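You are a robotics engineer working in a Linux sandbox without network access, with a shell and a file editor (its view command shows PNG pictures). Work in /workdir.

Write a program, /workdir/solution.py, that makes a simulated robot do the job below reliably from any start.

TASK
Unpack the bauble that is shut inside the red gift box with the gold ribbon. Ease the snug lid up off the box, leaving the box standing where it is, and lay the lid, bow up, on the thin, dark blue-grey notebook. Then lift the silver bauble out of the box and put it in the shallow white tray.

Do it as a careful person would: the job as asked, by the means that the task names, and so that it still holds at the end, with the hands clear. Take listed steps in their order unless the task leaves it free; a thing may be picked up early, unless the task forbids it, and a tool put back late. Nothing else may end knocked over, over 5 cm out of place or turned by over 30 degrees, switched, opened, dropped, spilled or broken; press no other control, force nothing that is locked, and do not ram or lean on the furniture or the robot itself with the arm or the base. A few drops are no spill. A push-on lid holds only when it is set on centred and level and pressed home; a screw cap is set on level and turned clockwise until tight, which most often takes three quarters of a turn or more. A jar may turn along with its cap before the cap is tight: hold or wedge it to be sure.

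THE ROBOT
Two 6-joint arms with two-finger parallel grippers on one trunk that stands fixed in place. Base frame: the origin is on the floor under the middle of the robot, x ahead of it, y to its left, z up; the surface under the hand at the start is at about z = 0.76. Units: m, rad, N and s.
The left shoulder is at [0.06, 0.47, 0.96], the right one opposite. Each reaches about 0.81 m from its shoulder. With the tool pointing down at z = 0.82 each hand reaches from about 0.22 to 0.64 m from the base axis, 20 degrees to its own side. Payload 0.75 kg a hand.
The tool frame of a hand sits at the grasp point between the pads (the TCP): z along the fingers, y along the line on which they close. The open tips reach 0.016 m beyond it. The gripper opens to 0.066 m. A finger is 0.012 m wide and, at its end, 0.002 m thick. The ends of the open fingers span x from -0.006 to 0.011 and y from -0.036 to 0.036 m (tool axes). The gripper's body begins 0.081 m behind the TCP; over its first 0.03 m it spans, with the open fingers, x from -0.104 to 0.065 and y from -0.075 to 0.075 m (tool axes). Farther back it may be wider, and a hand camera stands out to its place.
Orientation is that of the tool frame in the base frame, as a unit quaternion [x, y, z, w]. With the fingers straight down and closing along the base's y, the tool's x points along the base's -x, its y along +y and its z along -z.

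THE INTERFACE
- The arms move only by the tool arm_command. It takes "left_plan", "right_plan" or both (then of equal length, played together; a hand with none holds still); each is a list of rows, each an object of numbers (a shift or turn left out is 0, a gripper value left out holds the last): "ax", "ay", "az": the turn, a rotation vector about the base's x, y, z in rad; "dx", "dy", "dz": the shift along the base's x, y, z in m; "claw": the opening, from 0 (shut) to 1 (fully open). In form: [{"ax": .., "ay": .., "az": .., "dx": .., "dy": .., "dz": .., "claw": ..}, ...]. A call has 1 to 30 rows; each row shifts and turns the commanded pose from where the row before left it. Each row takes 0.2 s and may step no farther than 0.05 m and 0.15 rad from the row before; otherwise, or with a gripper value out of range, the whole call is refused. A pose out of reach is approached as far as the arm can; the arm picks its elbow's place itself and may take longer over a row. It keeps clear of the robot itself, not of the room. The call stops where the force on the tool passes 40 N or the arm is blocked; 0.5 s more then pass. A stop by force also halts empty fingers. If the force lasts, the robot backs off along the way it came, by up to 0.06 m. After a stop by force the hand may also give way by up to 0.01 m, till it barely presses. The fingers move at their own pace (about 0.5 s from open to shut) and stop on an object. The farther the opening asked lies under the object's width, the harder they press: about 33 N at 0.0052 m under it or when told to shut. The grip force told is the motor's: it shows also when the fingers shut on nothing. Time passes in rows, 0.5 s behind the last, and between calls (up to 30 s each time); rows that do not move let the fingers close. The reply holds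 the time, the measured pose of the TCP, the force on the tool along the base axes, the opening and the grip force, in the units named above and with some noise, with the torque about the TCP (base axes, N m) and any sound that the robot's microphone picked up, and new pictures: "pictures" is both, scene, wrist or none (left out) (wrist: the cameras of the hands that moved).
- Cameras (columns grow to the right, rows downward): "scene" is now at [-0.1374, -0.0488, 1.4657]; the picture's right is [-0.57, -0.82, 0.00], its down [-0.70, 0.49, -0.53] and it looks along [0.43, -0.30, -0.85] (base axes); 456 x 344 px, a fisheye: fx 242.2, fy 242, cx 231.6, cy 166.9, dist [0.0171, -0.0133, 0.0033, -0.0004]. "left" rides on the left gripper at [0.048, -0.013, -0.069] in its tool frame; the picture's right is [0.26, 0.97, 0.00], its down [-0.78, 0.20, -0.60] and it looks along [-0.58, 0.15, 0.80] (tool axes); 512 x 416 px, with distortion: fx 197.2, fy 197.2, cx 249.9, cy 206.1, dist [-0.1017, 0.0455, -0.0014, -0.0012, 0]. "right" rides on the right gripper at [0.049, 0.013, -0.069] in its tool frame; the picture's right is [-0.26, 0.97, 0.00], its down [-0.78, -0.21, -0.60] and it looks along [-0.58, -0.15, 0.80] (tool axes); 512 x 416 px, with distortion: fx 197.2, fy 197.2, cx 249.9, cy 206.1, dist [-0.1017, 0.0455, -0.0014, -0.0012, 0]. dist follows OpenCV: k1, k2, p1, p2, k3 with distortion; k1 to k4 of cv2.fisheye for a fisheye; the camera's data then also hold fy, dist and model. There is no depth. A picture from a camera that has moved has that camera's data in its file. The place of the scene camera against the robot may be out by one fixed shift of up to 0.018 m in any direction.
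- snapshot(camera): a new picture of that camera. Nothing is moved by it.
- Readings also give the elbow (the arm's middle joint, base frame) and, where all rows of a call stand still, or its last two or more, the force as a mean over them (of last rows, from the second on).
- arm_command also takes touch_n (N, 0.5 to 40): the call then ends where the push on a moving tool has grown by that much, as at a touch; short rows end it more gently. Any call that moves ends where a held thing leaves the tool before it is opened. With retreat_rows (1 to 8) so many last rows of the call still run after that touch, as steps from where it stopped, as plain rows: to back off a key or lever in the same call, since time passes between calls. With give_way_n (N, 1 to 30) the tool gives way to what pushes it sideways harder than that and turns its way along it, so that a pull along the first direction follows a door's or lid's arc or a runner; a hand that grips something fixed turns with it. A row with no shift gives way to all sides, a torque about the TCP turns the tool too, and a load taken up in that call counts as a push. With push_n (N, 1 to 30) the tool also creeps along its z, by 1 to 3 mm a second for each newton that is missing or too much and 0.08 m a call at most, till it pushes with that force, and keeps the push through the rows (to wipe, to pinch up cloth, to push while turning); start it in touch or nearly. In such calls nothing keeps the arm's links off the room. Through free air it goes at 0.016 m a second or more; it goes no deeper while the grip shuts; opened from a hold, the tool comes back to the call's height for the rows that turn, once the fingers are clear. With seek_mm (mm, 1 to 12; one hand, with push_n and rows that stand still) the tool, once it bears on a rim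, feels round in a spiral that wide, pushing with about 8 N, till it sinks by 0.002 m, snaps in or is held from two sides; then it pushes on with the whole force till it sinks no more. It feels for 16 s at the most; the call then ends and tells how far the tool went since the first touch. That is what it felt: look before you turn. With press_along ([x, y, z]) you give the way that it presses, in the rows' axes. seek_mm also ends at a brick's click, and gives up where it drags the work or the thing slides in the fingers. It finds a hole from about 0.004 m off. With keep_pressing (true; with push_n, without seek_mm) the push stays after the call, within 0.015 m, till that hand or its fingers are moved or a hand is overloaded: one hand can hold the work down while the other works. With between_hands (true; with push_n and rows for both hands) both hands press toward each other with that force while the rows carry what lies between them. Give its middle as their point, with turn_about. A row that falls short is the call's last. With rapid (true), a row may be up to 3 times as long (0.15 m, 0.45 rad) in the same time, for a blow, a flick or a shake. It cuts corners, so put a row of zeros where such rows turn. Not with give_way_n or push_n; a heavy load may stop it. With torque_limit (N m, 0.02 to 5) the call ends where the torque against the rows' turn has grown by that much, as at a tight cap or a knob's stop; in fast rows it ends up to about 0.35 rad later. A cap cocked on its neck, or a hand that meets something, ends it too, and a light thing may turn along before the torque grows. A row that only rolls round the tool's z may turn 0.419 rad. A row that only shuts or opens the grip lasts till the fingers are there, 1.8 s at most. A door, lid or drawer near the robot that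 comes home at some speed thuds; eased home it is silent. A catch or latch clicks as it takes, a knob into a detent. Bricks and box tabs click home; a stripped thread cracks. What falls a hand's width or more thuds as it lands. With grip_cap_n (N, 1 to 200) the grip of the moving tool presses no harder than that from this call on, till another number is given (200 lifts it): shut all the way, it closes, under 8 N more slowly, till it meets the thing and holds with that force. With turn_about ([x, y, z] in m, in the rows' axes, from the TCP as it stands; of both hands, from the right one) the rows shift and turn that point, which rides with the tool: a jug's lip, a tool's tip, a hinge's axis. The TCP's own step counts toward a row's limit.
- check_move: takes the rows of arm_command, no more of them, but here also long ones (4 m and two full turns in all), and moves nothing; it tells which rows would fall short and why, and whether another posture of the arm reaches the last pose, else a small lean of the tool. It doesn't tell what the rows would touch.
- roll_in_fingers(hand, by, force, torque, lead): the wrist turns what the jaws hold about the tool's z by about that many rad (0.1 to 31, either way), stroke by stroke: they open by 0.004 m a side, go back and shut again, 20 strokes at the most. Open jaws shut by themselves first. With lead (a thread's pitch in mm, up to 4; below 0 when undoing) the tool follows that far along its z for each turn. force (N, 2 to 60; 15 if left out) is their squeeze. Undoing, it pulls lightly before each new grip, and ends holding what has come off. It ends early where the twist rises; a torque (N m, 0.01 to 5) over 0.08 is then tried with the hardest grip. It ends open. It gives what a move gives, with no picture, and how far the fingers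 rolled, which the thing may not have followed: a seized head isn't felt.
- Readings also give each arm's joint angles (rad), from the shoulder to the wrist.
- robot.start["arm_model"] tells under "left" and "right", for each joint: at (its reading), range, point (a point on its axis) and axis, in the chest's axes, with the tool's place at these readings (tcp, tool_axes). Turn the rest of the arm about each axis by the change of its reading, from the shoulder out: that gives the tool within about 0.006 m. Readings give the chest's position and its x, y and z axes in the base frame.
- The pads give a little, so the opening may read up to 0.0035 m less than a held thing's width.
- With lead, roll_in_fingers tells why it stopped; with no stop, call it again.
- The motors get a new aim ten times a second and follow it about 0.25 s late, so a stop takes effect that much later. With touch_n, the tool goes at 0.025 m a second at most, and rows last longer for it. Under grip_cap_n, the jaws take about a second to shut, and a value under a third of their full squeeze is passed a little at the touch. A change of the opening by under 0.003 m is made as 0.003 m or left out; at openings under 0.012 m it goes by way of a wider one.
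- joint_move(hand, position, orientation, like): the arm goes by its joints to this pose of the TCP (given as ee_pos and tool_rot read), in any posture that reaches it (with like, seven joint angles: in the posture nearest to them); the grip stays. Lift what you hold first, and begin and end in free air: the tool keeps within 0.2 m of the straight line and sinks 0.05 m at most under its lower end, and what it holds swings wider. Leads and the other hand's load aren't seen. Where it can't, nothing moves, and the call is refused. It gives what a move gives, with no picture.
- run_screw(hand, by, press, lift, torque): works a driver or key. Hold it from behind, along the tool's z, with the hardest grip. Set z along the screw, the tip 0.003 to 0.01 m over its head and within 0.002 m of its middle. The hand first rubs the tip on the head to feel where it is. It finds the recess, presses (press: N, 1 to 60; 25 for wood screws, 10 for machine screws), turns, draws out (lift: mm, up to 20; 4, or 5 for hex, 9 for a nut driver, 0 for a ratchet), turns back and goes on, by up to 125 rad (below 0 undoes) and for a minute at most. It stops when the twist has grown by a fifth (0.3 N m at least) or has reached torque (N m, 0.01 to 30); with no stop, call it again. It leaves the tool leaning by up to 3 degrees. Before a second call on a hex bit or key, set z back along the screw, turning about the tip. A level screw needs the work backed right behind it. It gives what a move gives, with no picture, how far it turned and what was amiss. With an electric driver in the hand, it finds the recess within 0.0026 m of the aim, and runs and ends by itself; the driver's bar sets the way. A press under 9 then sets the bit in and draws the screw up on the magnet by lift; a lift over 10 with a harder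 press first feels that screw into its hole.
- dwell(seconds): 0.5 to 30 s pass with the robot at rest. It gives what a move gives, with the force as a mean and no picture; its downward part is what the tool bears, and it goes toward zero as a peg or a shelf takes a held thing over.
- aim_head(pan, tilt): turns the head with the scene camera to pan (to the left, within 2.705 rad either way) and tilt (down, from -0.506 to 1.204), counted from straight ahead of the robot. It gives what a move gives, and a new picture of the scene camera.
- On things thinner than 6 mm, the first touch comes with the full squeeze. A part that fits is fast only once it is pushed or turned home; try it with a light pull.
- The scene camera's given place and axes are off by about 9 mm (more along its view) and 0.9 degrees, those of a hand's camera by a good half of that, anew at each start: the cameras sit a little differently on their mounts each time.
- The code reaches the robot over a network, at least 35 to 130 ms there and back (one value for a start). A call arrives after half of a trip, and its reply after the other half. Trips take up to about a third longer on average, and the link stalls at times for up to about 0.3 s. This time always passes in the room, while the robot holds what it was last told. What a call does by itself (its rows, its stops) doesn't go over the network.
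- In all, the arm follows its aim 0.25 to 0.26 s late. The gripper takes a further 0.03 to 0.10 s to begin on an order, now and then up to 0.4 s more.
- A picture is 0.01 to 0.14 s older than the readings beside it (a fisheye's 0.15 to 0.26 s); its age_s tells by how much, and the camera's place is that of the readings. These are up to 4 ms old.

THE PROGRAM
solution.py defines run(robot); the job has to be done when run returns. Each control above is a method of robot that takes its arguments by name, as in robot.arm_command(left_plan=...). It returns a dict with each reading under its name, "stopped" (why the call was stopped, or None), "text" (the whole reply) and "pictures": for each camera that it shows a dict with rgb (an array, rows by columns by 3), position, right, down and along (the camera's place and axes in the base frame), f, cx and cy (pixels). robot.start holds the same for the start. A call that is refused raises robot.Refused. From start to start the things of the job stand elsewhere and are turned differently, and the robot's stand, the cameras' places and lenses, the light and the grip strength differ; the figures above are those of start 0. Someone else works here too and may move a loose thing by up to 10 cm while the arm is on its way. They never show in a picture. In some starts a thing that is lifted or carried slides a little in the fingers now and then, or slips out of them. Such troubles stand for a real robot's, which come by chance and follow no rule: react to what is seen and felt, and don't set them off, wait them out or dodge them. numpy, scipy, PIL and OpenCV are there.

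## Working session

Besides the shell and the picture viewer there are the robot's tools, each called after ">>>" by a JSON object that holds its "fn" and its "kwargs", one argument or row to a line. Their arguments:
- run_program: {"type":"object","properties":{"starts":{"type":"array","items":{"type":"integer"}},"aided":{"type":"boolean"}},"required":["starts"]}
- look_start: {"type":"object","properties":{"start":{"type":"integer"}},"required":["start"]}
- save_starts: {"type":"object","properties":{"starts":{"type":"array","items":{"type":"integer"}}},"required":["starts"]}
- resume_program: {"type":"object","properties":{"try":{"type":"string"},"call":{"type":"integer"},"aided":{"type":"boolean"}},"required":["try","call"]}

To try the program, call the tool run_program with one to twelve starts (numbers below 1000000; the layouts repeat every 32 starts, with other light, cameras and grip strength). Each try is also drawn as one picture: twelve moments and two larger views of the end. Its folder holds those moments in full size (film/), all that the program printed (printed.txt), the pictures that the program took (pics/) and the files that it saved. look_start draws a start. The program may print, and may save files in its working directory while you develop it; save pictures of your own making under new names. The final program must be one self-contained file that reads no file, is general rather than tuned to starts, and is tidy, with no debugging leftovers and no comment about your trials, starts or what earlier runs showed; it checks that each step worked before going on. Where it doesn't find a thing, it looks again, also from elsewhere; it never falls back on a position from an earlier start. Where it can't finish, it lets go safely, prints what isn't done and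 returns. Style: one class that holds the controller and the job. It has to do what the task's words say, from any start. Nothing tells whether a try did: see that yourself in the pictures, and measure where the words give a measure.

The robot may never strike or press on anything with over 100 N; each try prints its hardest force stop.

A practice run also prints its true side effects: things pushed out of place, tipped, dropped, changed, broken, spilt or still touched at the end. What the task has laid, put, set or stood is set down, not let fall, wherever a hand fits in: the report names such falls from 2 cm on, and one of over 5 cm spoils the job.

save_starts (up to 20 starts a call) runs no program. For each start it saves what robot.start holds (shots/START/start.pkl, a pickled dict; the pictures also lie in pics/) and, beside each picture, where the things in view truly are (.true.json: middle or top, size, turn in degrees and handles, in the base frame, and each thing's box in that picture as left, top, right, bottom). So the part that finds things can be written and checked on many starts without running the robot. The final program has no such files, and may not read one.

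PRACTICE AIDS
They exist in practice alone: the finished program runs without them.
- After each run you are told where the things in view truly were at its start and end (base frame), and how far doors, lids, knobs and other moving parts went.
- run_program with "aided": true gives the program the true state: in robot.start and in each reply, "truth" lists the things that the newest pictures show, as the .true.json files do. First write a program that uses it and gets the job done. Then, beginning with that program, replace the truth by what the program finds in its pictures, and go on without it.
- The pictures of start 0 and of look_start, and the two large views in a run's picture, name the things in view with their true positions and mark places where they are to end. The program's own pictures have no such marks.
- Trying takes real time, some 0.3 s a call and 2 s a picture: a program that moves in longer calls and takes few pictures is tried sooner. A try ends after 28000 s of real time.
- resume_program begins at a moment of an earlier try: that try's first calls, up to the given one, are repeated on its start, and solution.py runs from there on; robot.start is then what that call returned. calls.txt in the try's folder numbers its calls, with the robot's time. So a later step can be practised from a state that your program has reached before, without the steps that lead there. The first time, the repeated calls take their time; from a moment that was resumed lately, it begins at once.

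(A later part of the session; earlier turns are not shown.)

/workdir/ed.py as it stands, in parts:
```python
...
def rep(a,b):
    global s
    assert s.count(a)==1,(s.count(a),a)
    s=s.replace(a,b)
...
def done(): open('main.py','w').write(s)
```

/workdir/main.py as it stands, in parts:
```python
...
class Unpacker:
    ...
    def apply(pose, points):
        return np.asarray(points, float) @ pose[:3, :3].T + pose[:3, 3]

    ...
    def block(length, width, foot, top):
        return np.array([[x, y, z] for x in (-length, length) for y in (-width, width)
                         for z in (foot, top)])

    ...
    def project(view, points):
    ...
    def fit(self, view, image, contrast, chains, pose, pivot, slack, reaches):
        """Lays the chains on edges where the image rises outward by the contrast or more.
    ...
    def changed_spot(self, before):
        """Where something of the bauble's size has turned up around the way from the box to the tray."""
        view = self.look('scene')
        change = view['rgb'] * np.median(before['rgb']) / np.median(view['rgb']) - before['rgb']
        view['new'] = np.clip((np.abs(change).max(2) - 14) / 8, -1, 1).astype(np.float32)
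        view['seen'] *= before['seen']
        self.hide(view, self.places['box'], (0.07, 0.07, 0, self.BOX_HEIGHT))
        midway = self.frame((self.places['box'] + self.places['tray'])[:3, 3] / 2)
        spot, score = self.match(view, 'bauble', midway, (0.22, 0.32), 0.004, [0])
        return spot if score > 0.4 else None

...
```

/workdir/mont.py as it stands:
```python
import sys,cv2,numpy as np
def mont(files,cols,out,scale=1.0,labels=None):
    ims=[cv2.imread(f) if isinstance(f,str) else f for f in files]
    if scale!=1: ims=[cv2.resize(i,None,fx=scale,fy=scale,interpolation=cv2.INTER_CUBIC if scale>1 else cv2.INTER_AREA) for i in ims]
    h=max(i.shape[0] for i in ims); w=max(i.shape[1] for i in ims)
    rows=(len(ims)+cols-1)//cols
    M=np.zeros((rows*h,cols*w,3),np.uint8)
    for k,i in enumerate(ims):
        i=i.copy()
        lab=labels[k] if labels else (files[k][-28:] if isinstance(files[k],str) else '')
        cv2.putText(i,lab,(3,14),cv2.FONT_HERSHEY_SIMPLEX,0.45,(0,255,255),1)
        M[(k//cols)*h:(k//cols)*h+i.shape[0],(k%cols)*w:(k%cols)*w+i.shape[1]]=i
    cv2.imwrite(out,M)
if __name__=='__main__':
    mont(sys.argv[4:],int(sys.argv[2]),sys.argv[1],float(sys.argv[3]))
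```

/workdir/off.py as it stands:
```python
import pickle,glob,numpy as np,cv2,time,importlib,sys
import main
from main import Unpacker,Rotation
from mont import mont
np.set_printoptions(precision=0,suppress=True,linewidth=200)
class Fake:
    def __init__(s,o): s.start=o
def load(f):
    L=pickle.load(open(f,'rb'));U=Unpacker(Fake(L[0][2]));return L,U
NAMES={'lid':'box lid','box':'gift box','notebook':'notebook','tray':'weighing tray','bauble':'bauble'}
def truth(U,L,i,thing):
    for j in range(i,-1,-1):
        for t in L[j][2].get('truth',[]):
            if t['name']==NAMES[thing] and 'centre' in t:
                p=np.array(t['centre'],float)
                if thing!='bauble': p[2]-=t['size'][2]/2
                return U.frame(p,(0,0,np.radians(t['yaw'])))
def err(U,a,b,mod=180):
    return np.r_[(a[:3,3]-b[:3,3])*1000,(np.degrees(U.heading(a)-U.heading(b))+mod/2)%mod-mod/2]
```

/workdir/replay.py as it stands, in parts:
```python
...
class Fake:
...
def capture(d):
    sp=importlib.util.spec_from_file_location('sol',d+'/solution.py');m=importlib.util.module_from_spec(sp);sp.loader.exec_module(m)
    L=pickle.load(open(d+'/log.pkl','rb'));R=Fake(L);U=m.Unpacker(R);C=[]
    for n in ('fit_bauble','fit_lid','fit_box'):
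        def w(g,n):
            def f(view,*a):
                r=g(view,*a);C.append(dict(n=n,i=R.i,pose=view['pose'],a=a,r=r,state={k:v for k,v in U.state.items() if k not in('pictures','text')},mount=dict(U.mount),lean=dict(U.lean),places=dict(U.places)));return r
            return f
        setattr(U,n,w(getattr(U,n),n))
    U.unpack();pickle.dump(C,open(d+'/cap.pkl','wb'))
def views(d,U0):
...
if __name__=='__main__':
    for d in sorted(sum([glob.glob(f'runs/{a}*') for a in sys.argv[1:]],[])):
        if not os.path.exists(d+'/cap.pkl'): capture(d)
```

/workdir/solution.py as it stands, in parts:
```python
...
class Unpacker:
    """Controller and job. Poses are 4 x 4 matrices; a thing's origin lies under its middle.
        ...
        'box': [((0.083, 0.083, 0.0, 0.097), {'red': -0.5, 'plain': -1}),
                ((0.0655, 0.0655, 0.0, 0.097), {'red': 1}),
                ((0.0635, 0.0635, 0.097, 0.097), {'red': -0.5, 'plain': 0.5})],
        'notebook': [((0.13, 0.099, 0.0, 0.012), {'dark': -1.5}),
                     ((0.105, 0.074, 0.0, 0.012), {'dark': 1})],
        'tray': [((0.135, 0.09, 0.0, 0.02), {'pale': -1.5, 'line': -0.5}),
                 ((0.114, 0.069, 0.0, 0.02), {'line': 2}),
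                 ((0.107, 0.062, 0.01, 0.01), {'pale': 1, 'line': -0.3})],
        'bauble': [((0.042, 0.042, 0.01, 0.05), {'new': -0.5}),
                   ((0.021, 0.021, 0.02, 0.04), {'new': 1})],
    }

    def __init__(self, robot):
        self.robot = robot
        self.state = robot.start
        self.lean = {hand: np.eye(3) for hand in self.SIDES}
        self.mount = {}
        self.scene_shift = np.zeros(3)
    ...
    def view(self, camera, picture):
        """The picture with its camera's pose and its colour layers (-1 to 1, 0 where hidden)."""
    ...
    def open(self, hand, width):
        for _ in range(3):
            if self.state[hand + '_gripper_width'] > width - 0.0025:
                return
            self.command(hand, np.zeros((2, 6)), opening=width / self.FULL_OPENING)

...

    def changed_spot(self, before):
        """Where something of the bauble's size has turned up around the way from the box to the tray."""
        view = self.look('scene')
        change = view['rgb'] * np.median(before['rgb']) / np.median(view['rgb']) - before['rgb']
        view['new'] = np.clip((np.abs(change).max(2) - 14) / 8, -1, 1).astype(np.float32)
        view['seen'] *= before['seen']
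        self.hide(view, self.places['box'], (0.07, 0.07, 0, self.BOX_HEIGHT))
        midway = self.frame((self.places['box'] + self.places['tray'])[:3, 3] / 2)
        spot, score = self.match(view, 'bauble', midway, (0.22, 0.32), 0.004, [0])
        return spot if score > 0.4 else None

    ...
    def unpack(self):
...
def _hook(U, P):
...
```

View /workdir/v/m.png

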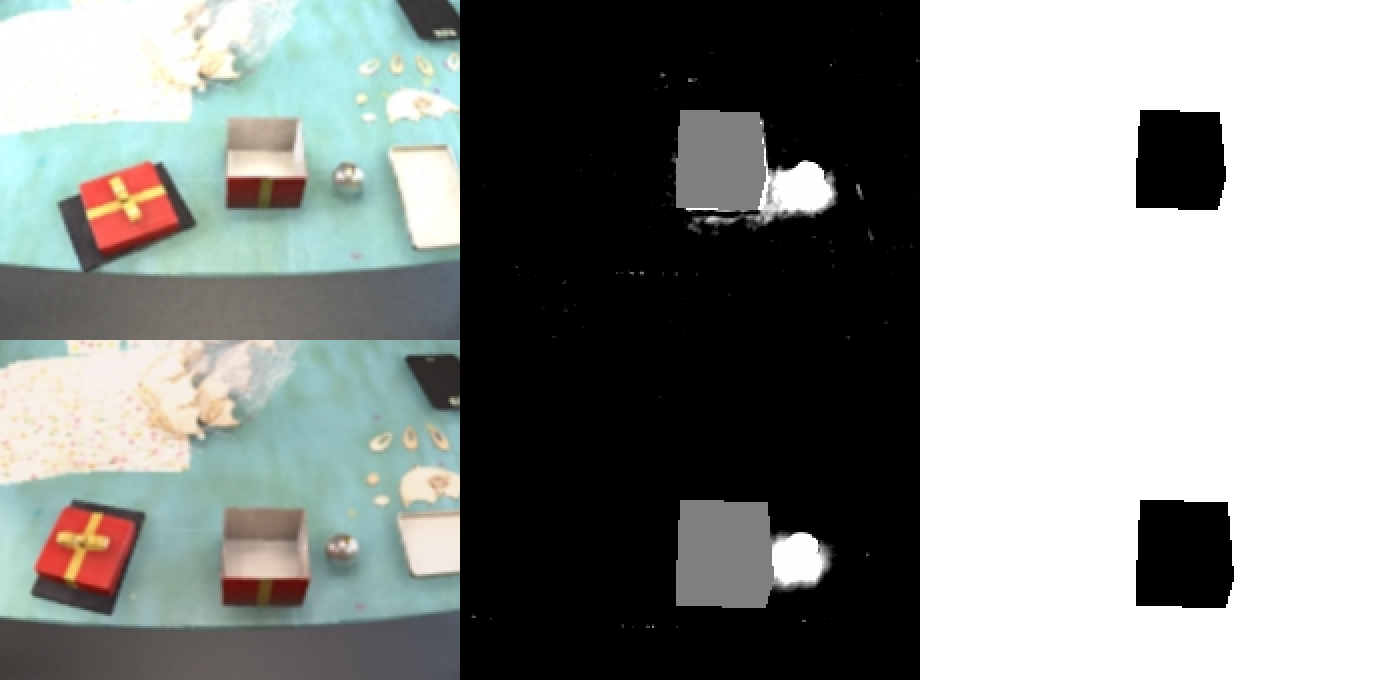

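```bash
cd /workdir && cat ed.py && python - <<'E'
from ed import *
rep("""        'bauble': [((0.042, 0.042, 0.01, 0.05), {'new': -0.5}),
""","""        'bauble': [((0.09, 0.09, 0.0, 0.05), {'new': -0.5}),
                   ((0.05, 0.05, 0.0, 0.05), {}),
""")
rep("(0.07, 0.07, 0, self.BOX_HEIGHT))\n        midway","(0.074, 0.074, 0, self.BOX_HEIGHT))\n        midway")
rep("return spot if score > 0.4 else None","return spot if score > self.FAIR_MATCH else None")
done()
E
cat > p2.py <<'E'
# capture all fit/changed_spot inputs of logged runs
import sys,glob,os,pickle,importlib.util,numpy as np,io,contextlib
from replay import Fake
def capture(d):
    sp=importlib.util.spec_from_file_location('sol',d+'/solution.py');m=importlib.util.module_from_spec(sp);sp.loader.exec_module(m)
    L=pickle.load(open(d+'/log.pkl','rb'));R=Fake(L);R.log=[];U=m.Unpacker(R);C=[]
    if hasattr(m,'_hook'): m._hook(U,R)
    def snap(): return dict(i=R.i,state={k:v for k,v in U.state.items() if k not in('pictures','text')},mount=dict(U.mount),lean=dict(U.lean),places=dict(U.places),shift=U.scene_shift.copy())
    for n in ('fit_bauble','fit_lid','fit_box','changed_spot'):
        def w(g,n):
            def f(view,*a):
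                r=g(view,*a);C.append(dict(n=n,pose=view['pose'],a=a,r=r,**snap(),before={k:view[k] for k in('rgb','seen')} if n=='changed_spot' else None));return r
            return f
        if hasattr(U,n): setattr(U,n,w(getattr(U,n),n))
    with contextlib.redirect_stdout(io.StringIO()): U.unpack()
    pickle.dump(C,open(d+'/cap.pkl','wb'))
for d in sorted(sum([glob.glob(f'runs/{a}*') for a in sys.argv[1:]],[])):
    if not os.path.exists(d+'/cap.pkl') and os.path.exists(d+'/log.pkl'):
        try: capture(d);print(d,'ok',flush=True)
        except Exception as e: print(d,repr(e)[:80],flush=True)
E
ls runs; ls runs/*/cap.pkl | wc -l; (OMP_NUM_THREADS=1 timeout 560 python p2.py 019 > l1.txt & OMP_NUM_THREADS=1 timeout 560 python p2.py 016 017 > l2.txt; wait); cat l1.txt l2.txt
```

```text
s=open('main.py').read()
def rep(a,b):
    global s
    assert s.count(a)==1,(s.count(a),a)
    s=s.replace(a,b)
def cut(a,b,new=''):
    global s
    i=s.index(a);j=s.index(b,i);s=s[:i]+new+s[j:]
def done(): open('main.py','w').write(s)
003_start20
004_start1
005_start1
006_start1
007_start1
008_start1
009_start32
009_start34
009_start37
009_start41
009_start48
009_start52
010_start35
010_start36
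010_start38
010_start39
010_start40
010_start42
010_start43
010_start52
011_start44
011_start45
011_start46
011_start47
011_start49
011_start52
012_start42
012_start47
012_start52
013_start42
013_start47
013_start52
014_start50
014_start51
014_start53
014_start54
014_start55
014_start56
014_start57
014_start58
014_start59
014_start60
014_start61
014_start62
015_start100
015_start101
015_start102
015_start103
015_start104
015_start105
015_start106
015_start107
015_start96
015_start97
015_start98
015_start99
016_start64
016_start65
016_start66
016_start67
016_start72
016_start84
017_start64
017_start66
017_start68
017_start69
017_start70
017_start71
018_start66
018_start68
018_start70
018_start73
018_start74
018_start75
019_start66
019_start68
019_start70
019_start73
019_start74
019_start75
27
runs/019_start66 ok
runs/019_start68 ok
runs/019_start70 ok
runs/019_start73 ok
runs/019_start74 ok
runs/019_start75 ok
runs/016_start64 ok
runs/016_start65 ok
runs/016_start66 ok
runs/016_start67 ok
runs/016_start72 ok
runs/016_start84 ok
runs/017_start64 ok
runs/017_start66 ok
runs/017_start68 ok
runs/017_start69 ok
runs/017_start70 ok
runs/017_start71 ok
```

```bash
cd /workdir && cat > p3.py <<'E'
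import glob,pickle,numpy as np,sys
from main import Unpacker
from replay import Fake
from off import truth
np.set_printoptions(precision=0,suppress=True,linewidth=200)
def items(names,pat='runs/0*/cap.pkl'):
    for f in sorted(glob.glob(pat)):
        d=f[:-8];L=pickle.load(open(d+'/log.pkl','rb'));U=Unpacker(Fake(L))
        for c in pickle.load(open(f,'rb')):
            if c['n'] not in names: continue
            U.state,U.mount,U.lean,U.places=c['state'],c['mount'],c['lean'],c['places'];U.scene_shift=c.get('shift',np.zeros(3))
            (cam,p),=L[c['i']][2]['pictures'].items()
            yield d[5:],U,c,U.view(cam,p),L
if __name__=='__main__':
  for d,U,c,view,L in items(('fit_box','changed_spot')):
    if c['n']=='changed_spot':
        U.look=lambda cam:view
        r=U.changed_spot(c['before']);t=truth(U,L,c['i'],'bauble')
        print(d,c['i'],'SPOT',None if r is None else r[:2,3]*1000,t[:2,3]*1000,'box',U.places['box'][:2,3]*1000);continue
    box=c['a'][0];half=U.BOX_INSIDE
    rim = U.block(half, half, 0, U.BOX_HEIGHT)[[1, 3, 7, 5, 1]];image = view['rgb'][..., 0] - view['rgb'][..., 1];pivot = U.apply(box, [0, 0, U.BOX_HEIGHT])
    s=f"{d} {c['i']}"
    for R in ((14, 10, 6, 4, 3, 3),(8,6,4,3,3),(5,4,3,3)):
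        p,sup=U.fit(view,image,3,[rim],box,pivot,0.1,R);s+=f" | {(p-box)[:3,3]*1000} t{np.degrees(np.arccos(p[2,2])):.1f} {sup:.2f}"
    print(s)
E
python p3.py
```

```text
013_start42 60 | [  5.  -7. -13.] t4.9 0.90 | [  5.  -7. -13.] t5.0 0.90 | [  5.  -7. -13.] t4.9 0.90
013_start47 54 | [-3.  3. -2.] t1.5 0.88 | [-3.  3. -2.] t1.3 0.88 | [-3.  3. -2.] t1.5 0.89
013_start52 58 | [ 6.  1. -6.] t4.1 0.95 | [ 6.  1. -6.] t4.2 0.95 | [ 6.  1. -6.] t4.1 0.95
014_start50 57 | [ 6. -3. -2.] t4.4 0.95 | [ 6. -3. -2.] t4.4 0.95 | [ 6. -3. -2.] t4.3 0.95
014_start51 59 | [ 6. -1. -3.] t3.7 0.93 | [ 6. -1. -3.] t3.6 0.93 | [ 6. -1. -3.] t3.6 0.93
014_start53 59 | [-1.  2. -6.] t1.3 0.81 | [-1.  2. -6.] t1.3 0.81 | [-1.  2. -6.] t1.3 0.81
014_start54 57 | [  3.  -2. -11.] t1.4 0.78 | [  3.  -2. -11.] t1.4 0.78 | [  3.  -2. -11.] t1.5 0.78
014_start55 58 | [ 4.  1. -6.] t2.4 0.81 | [ 4.  0. -6.] t2.5 0.81 | [ 4.  0. -6.] t2.5 0.81
014_start56 58 | [-7. -1. -1.] t4.6 0.90 | [-7. -1. -1.] t4.5 0.90 | [-7. -1. -1.] t4.5 0.90
014_start57 60 | [ 6.  3. -4.] t2.6 0.88 | [ 6.  3. -4.] t2.7 0.88 | [ 5.  3. -5.] t2.5 0.88
014_start58 53 | [-4.  1. -6.] t2.0 0.80 | [-3.  1. -6.] t1.8 0.80 | [-3.  1. -6.] t1.9 0.80
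014_start59 57 | [ 6. -5. -2.] t4.3 0.91 | [ 6. -5. -2.] t4.3 0.91 | [ 6. -5. -2.] t4.2 0.91
014_start60 58 | [ 3.  2. -3.] t1.8 0.78 | [ 3.  3. -3.] t1.9 0.78 | [ 3.  2. -3.] t1.9 0.78
014_start61 61 | [-4. -1. -5.] t2.4 0.71 | [-4. -2. -5.] t2.3 0.70 | [-4. -2. -5.] t2.3 0.71
014_start62 59 | [ 6.  2. -6.] t2.4 0.81 | [ 6.  2. -6.] t2.3 0.81 | [ 6.  2. -6.] t2.3 0.81
015_start100 54 | [-2. -1. -6.] t0.7 0.88 | [-1. -1. -6.] t0.5 0.88 | [-1. -1. -6.] t0.6 0.88
015_start101 52 | [-7.  5.  3.] t6.5 0.84 | [-7.  5.  3.] t6.6 0.84 | [-7.  5.  3.] t6.6 0.85
015_start102 54 | [-0.  1. -8.] t1.9 0.89 | [-0.  1. -8.] t1.8 0.89 | [-0.  1. -8.] t1.9 0.89
015_start103 58 | [-5.  5.  0.] t3.8 0.84 | [-5.  5.  0.] t3.7 0.84 | [-5.  5.  0.] t3.6 0.84
015_start104 53 | [  5.  -5. -12.] t6.8 0.90 | [  5.  -5. -12.] t6.7 0.90 | [  4.  -5. -12.] t6.6 0.90
015_start104 64 | [  5.  -6. -12.] t6.3 0.89 | [  5.  -6. -11.] t6.5 0.89 | [  5.  -6. -12.] t6.3 0.89
015_start105 57 | [-2.  1. -6.] t0.6 0.79 | [-2.  1. -6.] t0.6 0.79 | [-2.  1. -6.] t0.6 0.79
015_start106 59 | [  6.  -6. -15.] t5.1 0.88 | [  6.  -6. -15.] t5.0 0.88 | [  6.  -6. -15.] t4.9 0.89
015_start107 54 | [-4.  3. -0.] t3.1 0.93 | [-4.  3. -0.] t3.1 0.93 | [-4.  3. -1.] t3.0 0.93
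015_start96 59 | [-1.  3. -4.] t2.2 0.85 | [-1.  3. -4.] t2.2 0.85 | [-1.  3. -4.] t2.2 0.85
015_start97 55 | [-0. -2. -4.] t0.8 0.84 | [-0. -1. -4.] t0.7 0.84 | [-0. -1. -4.] t0.8 0.84
015_start98 54 | [-0. -1. -6.] t1.0 0.75 | [-0. -1. -6.] t0.8 0.76 | [-0. -1. -6.] t1.0 0.75
015_start99 57 | [ 2. -6. -5.] t4.7 0.81 | [ 2. -6. -5.] t4.8 0.81 | [ 2. -6. -5.] t4.6 0.81
016_start65 81 | [-0.  1. -0.] t1.2 0.95 | [-0.  1. -1.] t1.3 0.95 | [-0.  1. -1.] t1.1 0.95
016_start65 103 SPOT [ 344. -329.] [ 355. -333.] box [377. -28.]
016_start67 86 | [ -4.  -3. -12.] t4.3 0.91 | [ -4.  -3. -12.] t4.4 0.91 | [ -4.  -3. -12.] t4.5 0.91
016_start67 108 SPOT None [375.   5.] box [384. -33.]
016_start67 111 | [ -3.  -3. -12.] t3.8 0.90 | [ -4.  -4. -12.] t4.0 0.90 | [ -4.  -4. -12.] t3.9 0.90
016_start84 84 | [  4.   3. -10.] t4.4 0.90 | [  3.   3. -10.] t4.2 0.90 | [  3.   3. -10.] t4.3 0.90
016_start84 107 SPOT None [523.  11.] box [523. -16.]
016_start84 110 | [ 6. -0. -6.] t4.5 0.86 | [ 6. -1. -6.] t4.6 0.86 | [ 6. -0. -6.] t4.7 0.86
017_start64 57 | [-3.  3. -6.] t2.4 0.79 | [-2.  3. -6.] t2.5 0.79 | [-2.  3. -6.] t2.5 0.79
017_start64 79 SPOT [ 557. -153.] [ 605. -158.] box [ 340. -169.]
017_start69 82 | [-9.  6.  8.] t6.8 0.93 | [-9.  6.  8.] t6.7 0.93 | [-9.  6.  8.] t6.7 0.93
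017_start69 104 SPOT None [468.  26.] box [482. -10.]
017_start69 107 | [-6.  4.  5.] t7.5 0.89 | [-6.  4.  5.] t7.3 0.89 | [-6.  3.  5.] t7.3 0.89
017_start70 84 | [ 2. 21. -2.] t16.8 0.72 | [  3.  -3. -11.] t3.7 0.86 | [  3.  -3. -11.] t3.7 0.86
017_start70 88 | [ 3. 13. -2.] t11.7 0.76 | [ -1.  -2. -12.] t2.9 0.90 | [ -0.  -3. -11.] t3.4 0.90
017_start70 110 SPOT None [ 328. -109.] box [324. -64.]
017_start70 115 | [ 3.  1. -7.] t4.2 0.85 | [ 3.  1. -7.] t4.1 0.85 | [ 2.  1. -7.] t4.0 0.85
017_start71 85 | [-5.  5.  1.] t5.0 0.71 | [-5.  5.  1.] t5.1 0.71 | [-5.  5.  1.] t5.0 0.71
017_start71 89 | [-0.  3. -2.] t0.5 0.78 | [-0.  3. -2.] t0.5 0.79 | [-0.  3. -2.] t0.4 0.79
017_start71 111 SPOT [ 224. -152.] [ 204. -153.] box [349. -76.]
019_start66 132 | [-0.  0. -6.] t0.8 0.94 | [-0.  0. -6.] t0.8 0.94 | [-0.  0. -6.] t0.9 0.94
019_start66 154 SPOT [ 347. -211.] [ 378. -228.] box [407. -71.]
019_start66 160 | [ 2. -1. -2.] t1.3 0.82 | [ 2. -1. -2.] t1.3 0.82 | [ 2. -1. -2.] t1.4 0.82
019_start66 172 SPOT [ 362. -225.] [ 378. -228.] box [406. -74.]
019_start66 175 | [-0.  2. -7.] t0.8 0.94 | [-0.  2. -7.] t0.6 0.94 | [-0.  2. -7.] t0.8 0.94
019_start68 82 | [-3. -1. -7.] t1.1 0.81 | [-3. -1. -7.] t1.0 0.81 | [-3. -1. -7.] t1.2 0.81
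019_start68 104 SPOT [ 308. -202.] [ 332. -203.] box [313. -65.]
019_start68 107 | [-3. -1. -7.] t0.3 0.90 | [-3. -1. -7.] t0.3 0.90 | [-3. -1. -7.] t0.4 0.90
019_start68 115 SPOT [ 304. -201.] [ 332. -203.] box [313. -67.]
019_start68 118 | [-3. -1. -7.] t0.5 0.79 | [-3. -1. -7.] t0.4 0.79 | [-3. -1. -7.] t0.3 0.79
019_start68 126 SPOT [ 308. -205.] [ 332. -203.] box [313. -67.]
019_start68 129 | [-1.  1. -7.] t0.3 0.78 | [-1.  1. -7.] t0.3 0.78 | [-1.  1. -7.] t0.5 0.78
019_start68 137 SPOT [ 304. -202.] [ 332. -203.] box [313. -68.]
019_start68 140 | [-2. -2. -8.] t1.1 0.80 | [-3. -2. -8.] t1.1 0.80 | [-3. -2. -8.] t0.9 0.80
019_start73 82 | [-3. -2. -8.] t1.0 0.85 | [-2. -2. -8.] t0.7 0.85 | [-2. -2. -8.] t0.9 0.85
019_start73 104 SPOT None [1043. -561.] box [ 353. -165.]
019_start73 107 | [-26.  -4.  10.] t18.4 0.55 | [-3. -2. -7.] t1.0 0.78 | [-3. -2. -8.] t1.1 0.78
019_start73 112 | [-25.  -5.   9.] t18.1 0.60 | [-2. -2. -8.] t0.9 0.80 | [-2. -2. -8.] t0.8 0.81
019_start73 117 | [-26.  -5.  10.] t18.4 0.59 | [ 0.  0. -7.] t0.5 0.81 | [ 0.  0. -7.] t0.4 0.81
019_start73 122 | [-1. -2. -8.] t0.4 0.82 | [-1. -2. -8.] t0.4 0.82 | [-1. -2. -8.] t0.4 0.82
019_start73 129 SPOT None [1043. -561.] box [ 353. -167.]
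019_start73 132 | [-26.  -4.  11.] t18.2 0.54 | [-1.  0. -8.] t0.3 0.75 | [-1. -0. -8.] t0.2 0.75
019_start73 137 | [-2. -2. -8.] t0.8 0.85 | [-2. -2. -8.] t0.7 0.85 | [-2. -2. -8.] t0.8 0.85
019_start73 144 SPOT None [1043. -561.] box [ 354. -167.]
019_start73 147 | [-25.  -1.   8.] t17.5 0.56 | [-2.  0. -8.] t0.3 0.80 | [-2.  0. -8.] t0.3 0.80
019_start73 152 | [-27.  -6.  11.] t19.0 0.60 | [-1. -3. -8.] t0.9 0.81 | [-2. -2. -8.] t0.7 0.81
019_start73 157 | [-24.  -5.   8.] t17.2 0.55 | [-0. -1. -8.] t0.8 0.76 | [-0. -1. -7.] t0.7 0.76
019_start73 162 | [-27.  -6.  12.] t19.1 0.61 | [-2. -2. -8.] t1.1 0.84 | [-2. -2. -8.] t1.1 0.84
019_start73 167 | [-27.  -6.  11.] t19.2 0.59 | [-0. -3. -8.] t0.5 0.81 | [-0. -2. -8.] t0.3 0.81
019_start74 101 | [  6.  -4. -13.] t6.2 0.93 | [  6.  -4. -13.] t6.2 0.93 | [  6.  -4. -12.] t6.4 0.93
019_start74 123 SPOT [ 371. -216.] [ 406. -219.] box [374. -73.]
019_start74 126 | [  7.  -5. -11.] t6.0 0.91 | [  7.  -5. -11.] t6.1 0.91 | [  7.  -5. -11.] t6.1 0.91
019_start74 133 SPOT [ 371. -212.] [ 406. -219.] box [374. -72.]
019_start74 136 | [  6.  -3. -11.] t6.1 0.91 | [  6.  -3. -11.] t6.0 0.91 | [  6.  -3. -11.] t6.0 0.91
```

```bash
cd /workdir && python - <<'E'
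from ed import *
rep("(14, 10, 6, 4, 3, 3)","(7, 5, 4, 3, 3)")
rep("(np.abs(change).max(2) - 14) / 8","(np.abs(change).max(2) - 22) / 10")
done()
E
cat > p4.py <<'E'
from p3 import *
import cv2
n=0
for d,U,c,view,L in items(('fit_lid','changed_spot','fit_bauble')):
    if c['n']=='changed_spot':
        U.look=lambda cam:view
        r=U.changed_spot(c['before']);t=truth(U,L,c['i'],'bauble')
        print(d,c['i'],'SPOT',None if r is None else r[:2,3]*1000,t[:2,3]*1000,'box',U.places['box'][:2,3]*1000);continue
    if c['n']=='fit_bauble':
        if c['a'][1]==0.036:
            t=truth(U,L,c['i'],'bauble');print('BALL',d,c['i'],round(float(c['r'][1]),2),None if t is None else (c['r'][0]-t[:3,3])*1000)
        continue
    lid=c['a'][0]
    corners = U.block(U.LID_HALF, U.LID_HALF, 0, U.LID_HEIGHT)
    local = U.apply(np.linalg.inv(view['pose']) @ lid, corners)
    order = cv2.convexHull(np.float32(local[:, :2] / local[:, 2:]), returnPoints=False).ravel()
    outline = corners[np.r_[order, order[0]]]
    image = view['rgb'][..., 1] - view['rgb'][..., 0]
    R=[U.fit(view,image,10,[outline],lid,lid[:3,3],0.1,R) for R in ((18, 12, 8, 5, 3, 3),(9,6,4,3,3))];n+=1
    if np.linalg.norm((R[0][0]-R[1][0])[:3,3])>0.002 or abs(R[0][1]-R[1][1])>0.05 or R[0][1]<0.62:
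        print(d,c['i'],*[f" | {(p-lid)[:3,3]*1000} t{np.degrees(np.arccos(p[2,2])):.1f} {sup:.2f}" for p,sup in R])
print(n)
E
python p4.py > l1.txt; grep -v BALL l1.txt; grep BALL l1.txt | sort -k4 -n | cut -c6- | paste - - 
```

```text
013_start42 30  | [-1.  0.  0.] t3.0 0.61  | [-1.  0.  0.] t2.9 0.58
013_start42 37  | [ 0.  0. -0.] t2.0 0.61  | [ 0.  0. -0.] t1.9 0.62
013_start47 28  | [-0.  0.  1.] t1.3 0.55  | [-0.  0.  1.] t1.3 0.55
013_start47 35  | [-1. -1.  0.] t3.6 0.49  | [-1. -1.  0.] t3.8 0.48
013_start52 27  | [ 2. -0. -1.] t1.7 0.57  | [ 2. -0. -1.] t1.5 0.57
013_start52 34  | [ 0.  0. -0.] t1.9 0.57  | [ 0.  0. -0.] t1.7 0.57
014_start50 28  | [-1. -0.  1.] t2.9 0.58  | [-1. -0.  1.] t2.9 0.58
014_start50 35  | [ 0.  0. -0.] t0.8 0.57  | [ 0.  0. -0.] t0.9 0.58
014_start51 28  | [ 2.  1. -0.] t2.7 0.55  | [ 2.  1. -0.] t2.7 0.55
014_start51 35  | [-0. -1.  1.] t2.9 0.60  | [-0. -1.  1.] t3.0 0.60
014_start53 29  | [ 0. -1. -2.] t3.6 0.60  | [ 0. -1. -2.] t3.6 0.60
014_start53 36  | [ 0.  0. -0.] t1.5 0.60  | [ 0.  0. -0.] t1.4 0.60
014_start54 27  | [ 1. -1. -0.] t0.8 0.52  | [ 1. -1. -0.] t0.8 0.52
014_start54 34  | [ 0. -1.  0.] t2.9 0.52  | [ 0. -1.  0.] t3.1 0.52
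014_start55 28  | [-1. -0.  0.] t2.6 0.56  | [-1. -0.  0.] t2.7 0.56
014_start55 35  | [-0.  0. -0.] t0.4 0.57  | [-0.  0. -0.] t0.4 0.57
014_start56 29  | [ 1.  0. -0.] t2.7 0.55  | [ 1.  0. -0.] t2.9 0.55
014_start56 36  | [ 1. -1. -0.] t3.9 0.54  | [ 1. -1. -0.] t4.1 0.54
014_start57 29  | [-2. -1. -1.] t3.0 0.56  | [-2. -1. -1.] t3.2 0.56
014_start57 36  | [ 0. -0. -0.] t1.5 0.56  | [ 0. -0. -0.] t1.5 0.57
014_start58 29  | [-0.  0. -0.] t3.3 0.55  | [-0.  0. -0.] t3.4 0.54
014_start58 36  | [-1. -0.  0.] t3.2 0.58  | [-1. -0.  0.] t3.2 0.58
014_start59 28  | [-1.  0.  1.] t2.2 0.57  | [-1.  0.  0.] t2.2 0.57
014_start59 35  | [ 0. -0.  0.] t0.6 0.57  | [ 0. -0.  0.] t0.7 0.57
014_start60 28  | [0. 0. 0.] t2.4 0.57  | [0. 0. 0.] t2.4 0.57
014_start60 35  | [ 1.  0. -1.] t2.3 0.54  | [ 1.  0. -1.] t2.2 0.54
014_start61 33  | [ 1. -1.  0.] t2.1 0.58  | [ 1. -1.  0.] t2.0 0.58
014_start61 40  | [-0. -0. -0.] t1.2 0.57  | [-0. -0. -0.] t1.2 0.57
014_start62 29  | [ 2. -2.  0.] t1.2 0.61  | [ 2. -1.  0.] t1.1 0.61
014_start62 36  | [-0.  0. -0.] t1.0 0.57  | [-0.  0. -0.] t1.0 0.57
015_start100 29  | [ 1. -0. -0.] t2.8 0.57  | [ 0. -0. -0.] t2.7 0.57
015_start100 36  | [-0.  0.  0.] t1.6 0.57  | [-0.  0. -0.] t1.5 0.57
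015_start101 25  | [-1. -0.  0.] t0.9 0.57  | [-1. -0.  0.] t0.8 0.57
015_start101 32  | [ 0. -0. -0.] t1.4 0.58  | [ 0. -0. -0.] t1.4 0.57
015_start102 29  | [ 0. -0. -0.] t3.0 0.54  | [ 0. -0. -0.] t2.8 0.54
015_start102 36  | [0. 0. 0.] t1.3 0.57  | [0. 0. 0.] t1.4 0.57
015_start103 29  | [ 0. -1.  0.] t2.3 0.62  | [ 0. -1.  0.] t2.4 0.62
015_start103 36  | [ 0. -0. -0.] t1.4 0.62  | [ 0. -0. -0.] t1.3 0.62
015_start104 25  | [-1.  0.  0.] t0.7 0.61  | [-1.  0.  0.] t0.7 0.61
015_start104 32  | [-0.  0.  0.] t1.9 0.61  | [-0.  0.  0.] t1.8 0.61
015_start105 29  | [3. 1. 1.] t1.2 0.57  | [3. 1. 1.] t1.1 0.57
015_start105 36  | [ 0. -1.  0.] t3.4 0.57  | [ 0. -1.  0.] t3.4 0.57
015_start106 29  | [1. 0. 0.] t4.3 0.57  | [1. 0. 0.] t4.3 0.56
015_start106 36  | [-1.  0.  0.] t3.2 0.57  | [-1.  0.  0.] t3.2 0.57
015_start107 28  | [ 1. -0. -0.] t2.3 0.56  | [ 1.  0. -0.] t2.3 0.56
015_start107 35  | [ 0. -0. -0.] t2.0 0.56  | [ 0. -0. -0.] t2.0 0.56
015_start96 30  | [1. 0. 0.] t1.3 0.55  | [1. 0. 0.] t1.4 0.55
015_start96 37  | [-0. -0.  0.] t1.9 0.55  | [-0. -0.  0.] t1.8 0.55
015_start97 28  | [ 1.  0. -0.] t2.4 0.57  | [ 1.  0. -0.] t2.4 0.57
015_start97 35  | [ 0.  0. -0.] t1.1 0.57  | [ 0.  0. -0.] t1.1 0.57
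015_start98 27  | [0. 0. 0.] t1.5 0.58  | [0. 0. 0.] t1.5 0.58
015_start98 34  | [-1. -1.  0.] t3.1 0.56  | [-1. -1.  0.] t3.1 0.56
015_start99 17  | [-0. -0.  0.] t0.2 0.60  | [-0. -0.  0.] t0.2 0.61
015_start99 19  | [ 0.  0. -0.] t0.1 0.61  | [-0.  0. -0.] t0.1 0.62
015_start99 29  | [ 0. -1.  1.] t2.6 0.46  | [ 1. -1.  0.] t2.7 0.46
015_start99 36  | [-1.  0. -0.] t0.5 0.51  | [-1.  0. -0.] t0.5 0.51
016_start64 27  | [-1. -1. -0.] t0.8 0.58  | [-1. -1. -0.] t0.9 0.58
016_start65 28  | [-1.  0. -0.] t2.4 0.60  | [-1.  0. -0.] t2.3 0.60
016_start65 55  | [1. 0. 0.] t1.6 0.58  | [1. 0. 0.] t1.6 0.58
016_start65 62  | [-0.  0. -0.] t1.8 0.58  | [-0.  0. -0.] t1.8 0.58
016_start65 103 SPOT [ 348. -329.] [ 355. -333.] box [377. -28.]
016_start66 29  | [1. 0. 0.] t2.7 0.58  | [1. 0. 0.] t2.8 0.60
016_start66 141  | [ 14. -17.  -6.] t43.3 0.52  | [  9. -13.  -9.] t39.2 0.87
016_start66 206  | [ 34. -39.  24.] t70.4 0.45  | [ 25. -29.   2.] t54.2 0.50
016_start67 29  | [-2.  0.  0.] t1.9 0.60  | [-2.  0.  0.] t2.0 0.60
016_start67 56  | [-0. -1. -1.] t1.8 0.60  | [-0. -1. -1.] t1.8 0.58
016_start67 63  | [-2.  2. -1.] t2.5 0.58  | [-2.  2. -1.] t2.6 0.58
016_start67 108 SPOT None [375.   5.] box [384. -33.]
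016_start72 30  | [0. 0. 0.] t3.2 0.57  | [0. 0. 0.] t3.2 0.58
016_start84 28  | [-1.  0.  0.] t2.2 0.57  | [-1.  0.  0.] t2.2 0.57
016_start84 56  | [  2. -10.  -1.] t10.8 0.48  | [ 2. -9. -1.] t10.7 0.52
016_start84 63  | [ 0.  0. -0.] t1.6 0.52  | [ 0.  0. -0.] t1.5 0.52
016_start84 107 SPOT None [523.  11.] box [523. -16.]
017_start64 29  | [-0.  0.  1.] t1.0 0.58  | [-0.  0.  1.] t1.0 0.58
017_start64 40  | [-12.  32.  22.] t23.4 0.32  | [ 5. 12. -5.] t24.3 0.31
017_start64 79 SPOT [ 557. -153.] [ 605. -158.] box [ 340. -169.]
017_start66 29  | [0. 0. 0.] t3.0 0.57  | [0. 0. 0.] t3.0 0.57
017_start66 57  | [  3. -53.  19.] t77.8 0.54  | [ -2. -25.  -8.] t43.2 0.87
017_start66 59  | [-1. 13. 23.] t31.6 0.23  | [-23.  -7.  96.] t72.5 0.04
017_start66 80  | [  3. -55.  16.] t78.3 0.54  | [ -2. -26.  -8.] t44.0 0.85
017_start66 82  | [  8.  36. -28.] t49.3 0.76  | [  3.   1. -32.] t67.5 0.46
017_start66 88  | [ -2. -20.  -0.] t47.7 0.68  | [ 6. -3.  3.] t47.9 0.32
017_start66 90  | [ -2. -20.   0.] t47.5 0.69  | [ 7. -3.  3.] t48.0 0.32
017_start66 92  | [ -3. -26.   1.] t48.0 0.71  | [0. 0. 0.] t47.5 0.00
017_start66 94  | [  1. -17.   0.] t48.8 0.69  | [-4. -8.  2.] t47.7 0.32
017_start68 29  | [ 1. -0. -0.] t3.2 0.49  | [ 0. -0. -0.] t3.1 0.49
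017_start69 29  | [-0. -1.  0.] t2.3 0.60  | [-0. -1.  0.] t2.3 0.60
017_start69 44  | [-10.   4.  -6.] t1.1 0.62  | [-10.   4.  -6.] t1.3 0.63
017_start69 56  | [ 1.  0. -0.] t1.8 0.60  | [ 1.  0. -0.] t1.9 0.60
017_start69 63  | [ 0. -0. -0.] t1.4 0.60  | [ 0. -0. -0.] t1.4 0.60
017_start69 104 SPOT None [468.  26.] box [482. -10.]
017_start70 29  | [ 1. -1.  0.] t2.8 0.52  | [ 1. -1.  0.] t2.7 0.52
017_start70 56  | [-0. -3. -1.] t2.2 0.56  | [-0. -3. -1.] t2.4 0.57
017_start70 63  | [ 0.  0. -0.] t1.1 0.56  | [ 0.  0. -0.] t1.1 0.56
017_start70 110 SPOT None [ 328. -109.] box [324. -64.]
017_start71 29  | [-0. -1. -0.] t2.8 0.52  | [-0. -1. -0.] t2.8 0.51
017_start71 46  | [-1. -1.  0.] t0.6 0.62  | [-1. -1.  0.] t0.6 0.65
017_start71 56  | [ 2. -1. -0.] t2.4 0.51  | [ 2. -1. -0.] t2.4 0.51
017_start71 63  | [-0. -0.  0.] t4.4 0.56  | [-0. -0.  0.] t4.4 0.56
017_start71 111 SPOT None [ 204. -153.] box [349. -76.]
019_start66 29  | [ 0. -0.  1.] t2.9 0.57  | [ 0. -0.  1.] t2.9 0.57
019_start66 54  | [18. 22. 24.] t34.1 0.53  | [10. 17. 15.] t46.1 0.59
019_start66 71  | [18. 20. 24.] t34.2 0.55  | [10. 26. 33.] t67.8 0.53
019_start66 103  | [ 2. -0.  0.] t46.7 0.58  | [ 2. -0.  0.] t46.6 0.58
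019_start66 110  | [0. 1. 0.] t1.8 0.60  | [0. 1. 0.] t1.8 0.60
019_start66 154 SPOT [ 355. -219.] [ 378. -228.] box [407. -71.]
019_start66 172 SPOT [ 350. -229.] [ 378. -228.] box [406. -74.]
019_start68 29  | [-0.  1. -1.] t3.0 0.49  | [-0.  1. -1.] t3.1 0.49
019_start68 56  | [-0. -3.  0.] t1.7 0.49  | [-0. -3.  0.] t1.6 0.48
019_start68 63  | [-0.  0. -0.] t1.9 0.48  | [ 0.  0. -0.] t1.6 0.49
019_start68 104 SPOT [ 308. -194.] [ 332. -203.] box [313. -65.]
019_start68 115 SPOT [ 308. -193.] [ 332. -203.] box [313. -67.]
019_start68 126 SPOT [ 308. -193.] [ 332. -203.] box [313. -67.]
019_start68 137 SPOT [ 308. -194.] [ 332. -203.] box [313. -68.]
019_start70 29  | [ 2. -1. -0.] t2.7 0.50  | [ 2. -1. -0.] t2.9 0.51
019_start73 29  | [ 1. -0. -0.] t2.8 0.57  | [ 1. -0. -0.] t2.8 0.57
019_start73 57  | [-0.  2.  1.] t4.6 0.57  | [-0.  2.  1.] t4.6 0.57
019_start73 64  | [ 0.  0. -0.] t2.3 0.57  | [ 0.  0. -0.] t2.3 0.57
019_start73 104 SPOT None [1043. -561.] box [ 353. -165.]
019_start73 129 SPOT None [1043. -561.] box [ 353. -167.]
019_start73 144 SPOT None [1043. -561.] box [ 354. -167.]
019_start74 28  | [ 0.  0. -0.] t2.2 0.51  | [ 0.  0. -0.] t2.3 0.52
019_start74 70  | [ 1. -0. -0.] t34.1 0.57  | [ 1. -0. -1.] t34.1 0.57
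019_start74 77  | [-0.  0.  0.] t3.9 0.58  | [-0.  0.  0.] t3.9 0.58
019_start74 123 SPOT [ 371. -208.] [ 406. -219.] box [374. -73.]
019_start74 133 SPOT [ 371. -208.] [ 406. -219.] box [374. -72.]
019_start75 29  | [ 1. -1.  0.] t2.3 0.58  | [ 1. -1.  0.] t2.3 0.58
419
019_start66 176 0.25 [ 28. 178.   5.]	019_start68 141 0.25 [-36. 152.   4.]
019_start68 108 0.26 [-38. 150.   4.]	019_start68 130 0.26 [-39. 147.  -4.]
019_start74 137 0.27 [-32. 166. -20.]	019_start66 161 0.28 [ 45. 169.   8.]
019_start68 119 0.28 [-37. 149.   4.]	019_start74 127 0.28 [-31. 166.  -4.]
019_start73 123 0.3 [-713.  407.    3.]	019_start73 138 0.3 [-711.  408.    3.]
019_start68 83 0.34 [ 2.  2. -7.]	014_start55 59 0.37 [ -5.   9. -10.]
017_start64 58 0.38 [ 2. -3. -5.]	019_start73 83 0.4 [  3.   5. -17.]
015_start100 55 0.41 None	015_start102 55 0.42 None
014_start51 60 0.43 [-4.  5. -9.]	014_start59 58 0.44 [ 2.  1. -9.]
014_start62 60 0.44 [-2.  5. -9.]	015_start106 60 0.44 None
014_start53 60 0.45 [ -5.   4. -13.]	015_start96 60 0.45 None
015_start97 56 0.45 None	014_start50 58 0.47 [-3.  7. -5.]
015_start107 55 0.47 None	015_start103 59 0.48 None
017_start71 90 0.49 [ 4. -5. -4.]	017_start71 86 0.5 [ 6. -5. -3.]
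014_start57 61 0.51 [-8.  3. -6.]	015_start98 55 0.52 None
013_start42 61 0.53 [  7.   1. -17.]	014_start60 59 0.53 [-8.  2. -5.]
014_start56 59 0.54 [ 4. -9.  1.]	013_start47 55 0.55 [ 1.  0. -5.]
015_start105 58 0.55 None	017_start70 116 0.55 [ -7.  -2. -11.]
014_start54 58 0.56 [  7.   2. -14.]	014_start58 54 0.56 [ 8. -3. -8.]
014_start61 62 0.56 [  5.  -8. -10.]	015_start99 58 0.56 None
016_start65 82 0.57 [-1. -1. -5.]	017_start70 89 0.57 [  6.  -1. -11.]
016_start67 112 0.59 [  5.  -5. -16.]	017_start69 108 0.6 [ 9. -2. -6.]
016_start67 87 0.61 [  6.  -3. -15.]	017_start70 85 0.64 [  6.  -2. -12.]
016_start84 111 0.65 [ -6.  10. -15.]	019_start66 133 0.65 [-2. -2. -8.]
015_start104 54 0.66 None	015_start104 65 0.66 None
019_start74 102 0.66 [ -6.   3. -13.]	013_start52 59 0.69 [ -2.  11. -10.]
015_start101 53 0.73 None	016_start84 85 0.74 [ -6.   8. -14.]
017_start69 83 0.75 [ 4. -3. -2.]	
```

```bash
cd /workdir && cat > p5.py <<'E'
from p3 import *
import cv2
want={tuple(a.split(':')) for a in sys.argv[1:]};ims=[]
for run in sorted({w[0] for w in want}):
  for d,U,c,view,L in items(('fit_bauble',),f'runs/{run}/cap.pkl'):
    if (d,str(c['i'])) in want:
        want.discard((d,str(c['i'])))
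        u,v=U.project(view,c['r'][0]).astype(int);(cam,p),=L[c['i']][2]['pictures'].items()
        im=cv2.copyMakeBorder(np.asarray(p['rgb']),70,70,70,70,0)[v:v+140,u:u+140]
        im=cv2.resize(im,(350,350),interpolation=cv2.INTER_CUBIC);cv2.putText(im,f"{d[-3:]}:{c['i']} {c['r'][1]:.2f}",(5,20),0,.6,(255,255,0),1);ims.append(im)
while len(ims)%4: ims.append(ims[0]*0)
cv2.imwrite('v/m.png',np.vstack([np.hstack(ims[i:i+4]) for i in range(0,len(ims),4)])[...,::-1])
E
python p5.py 019_start68:83 014_start55:59 017_start64:58 019_start73:83 015_start100:55 019_start73:123 019_start66:161 015_start101:53
```

```text
(no output)
```

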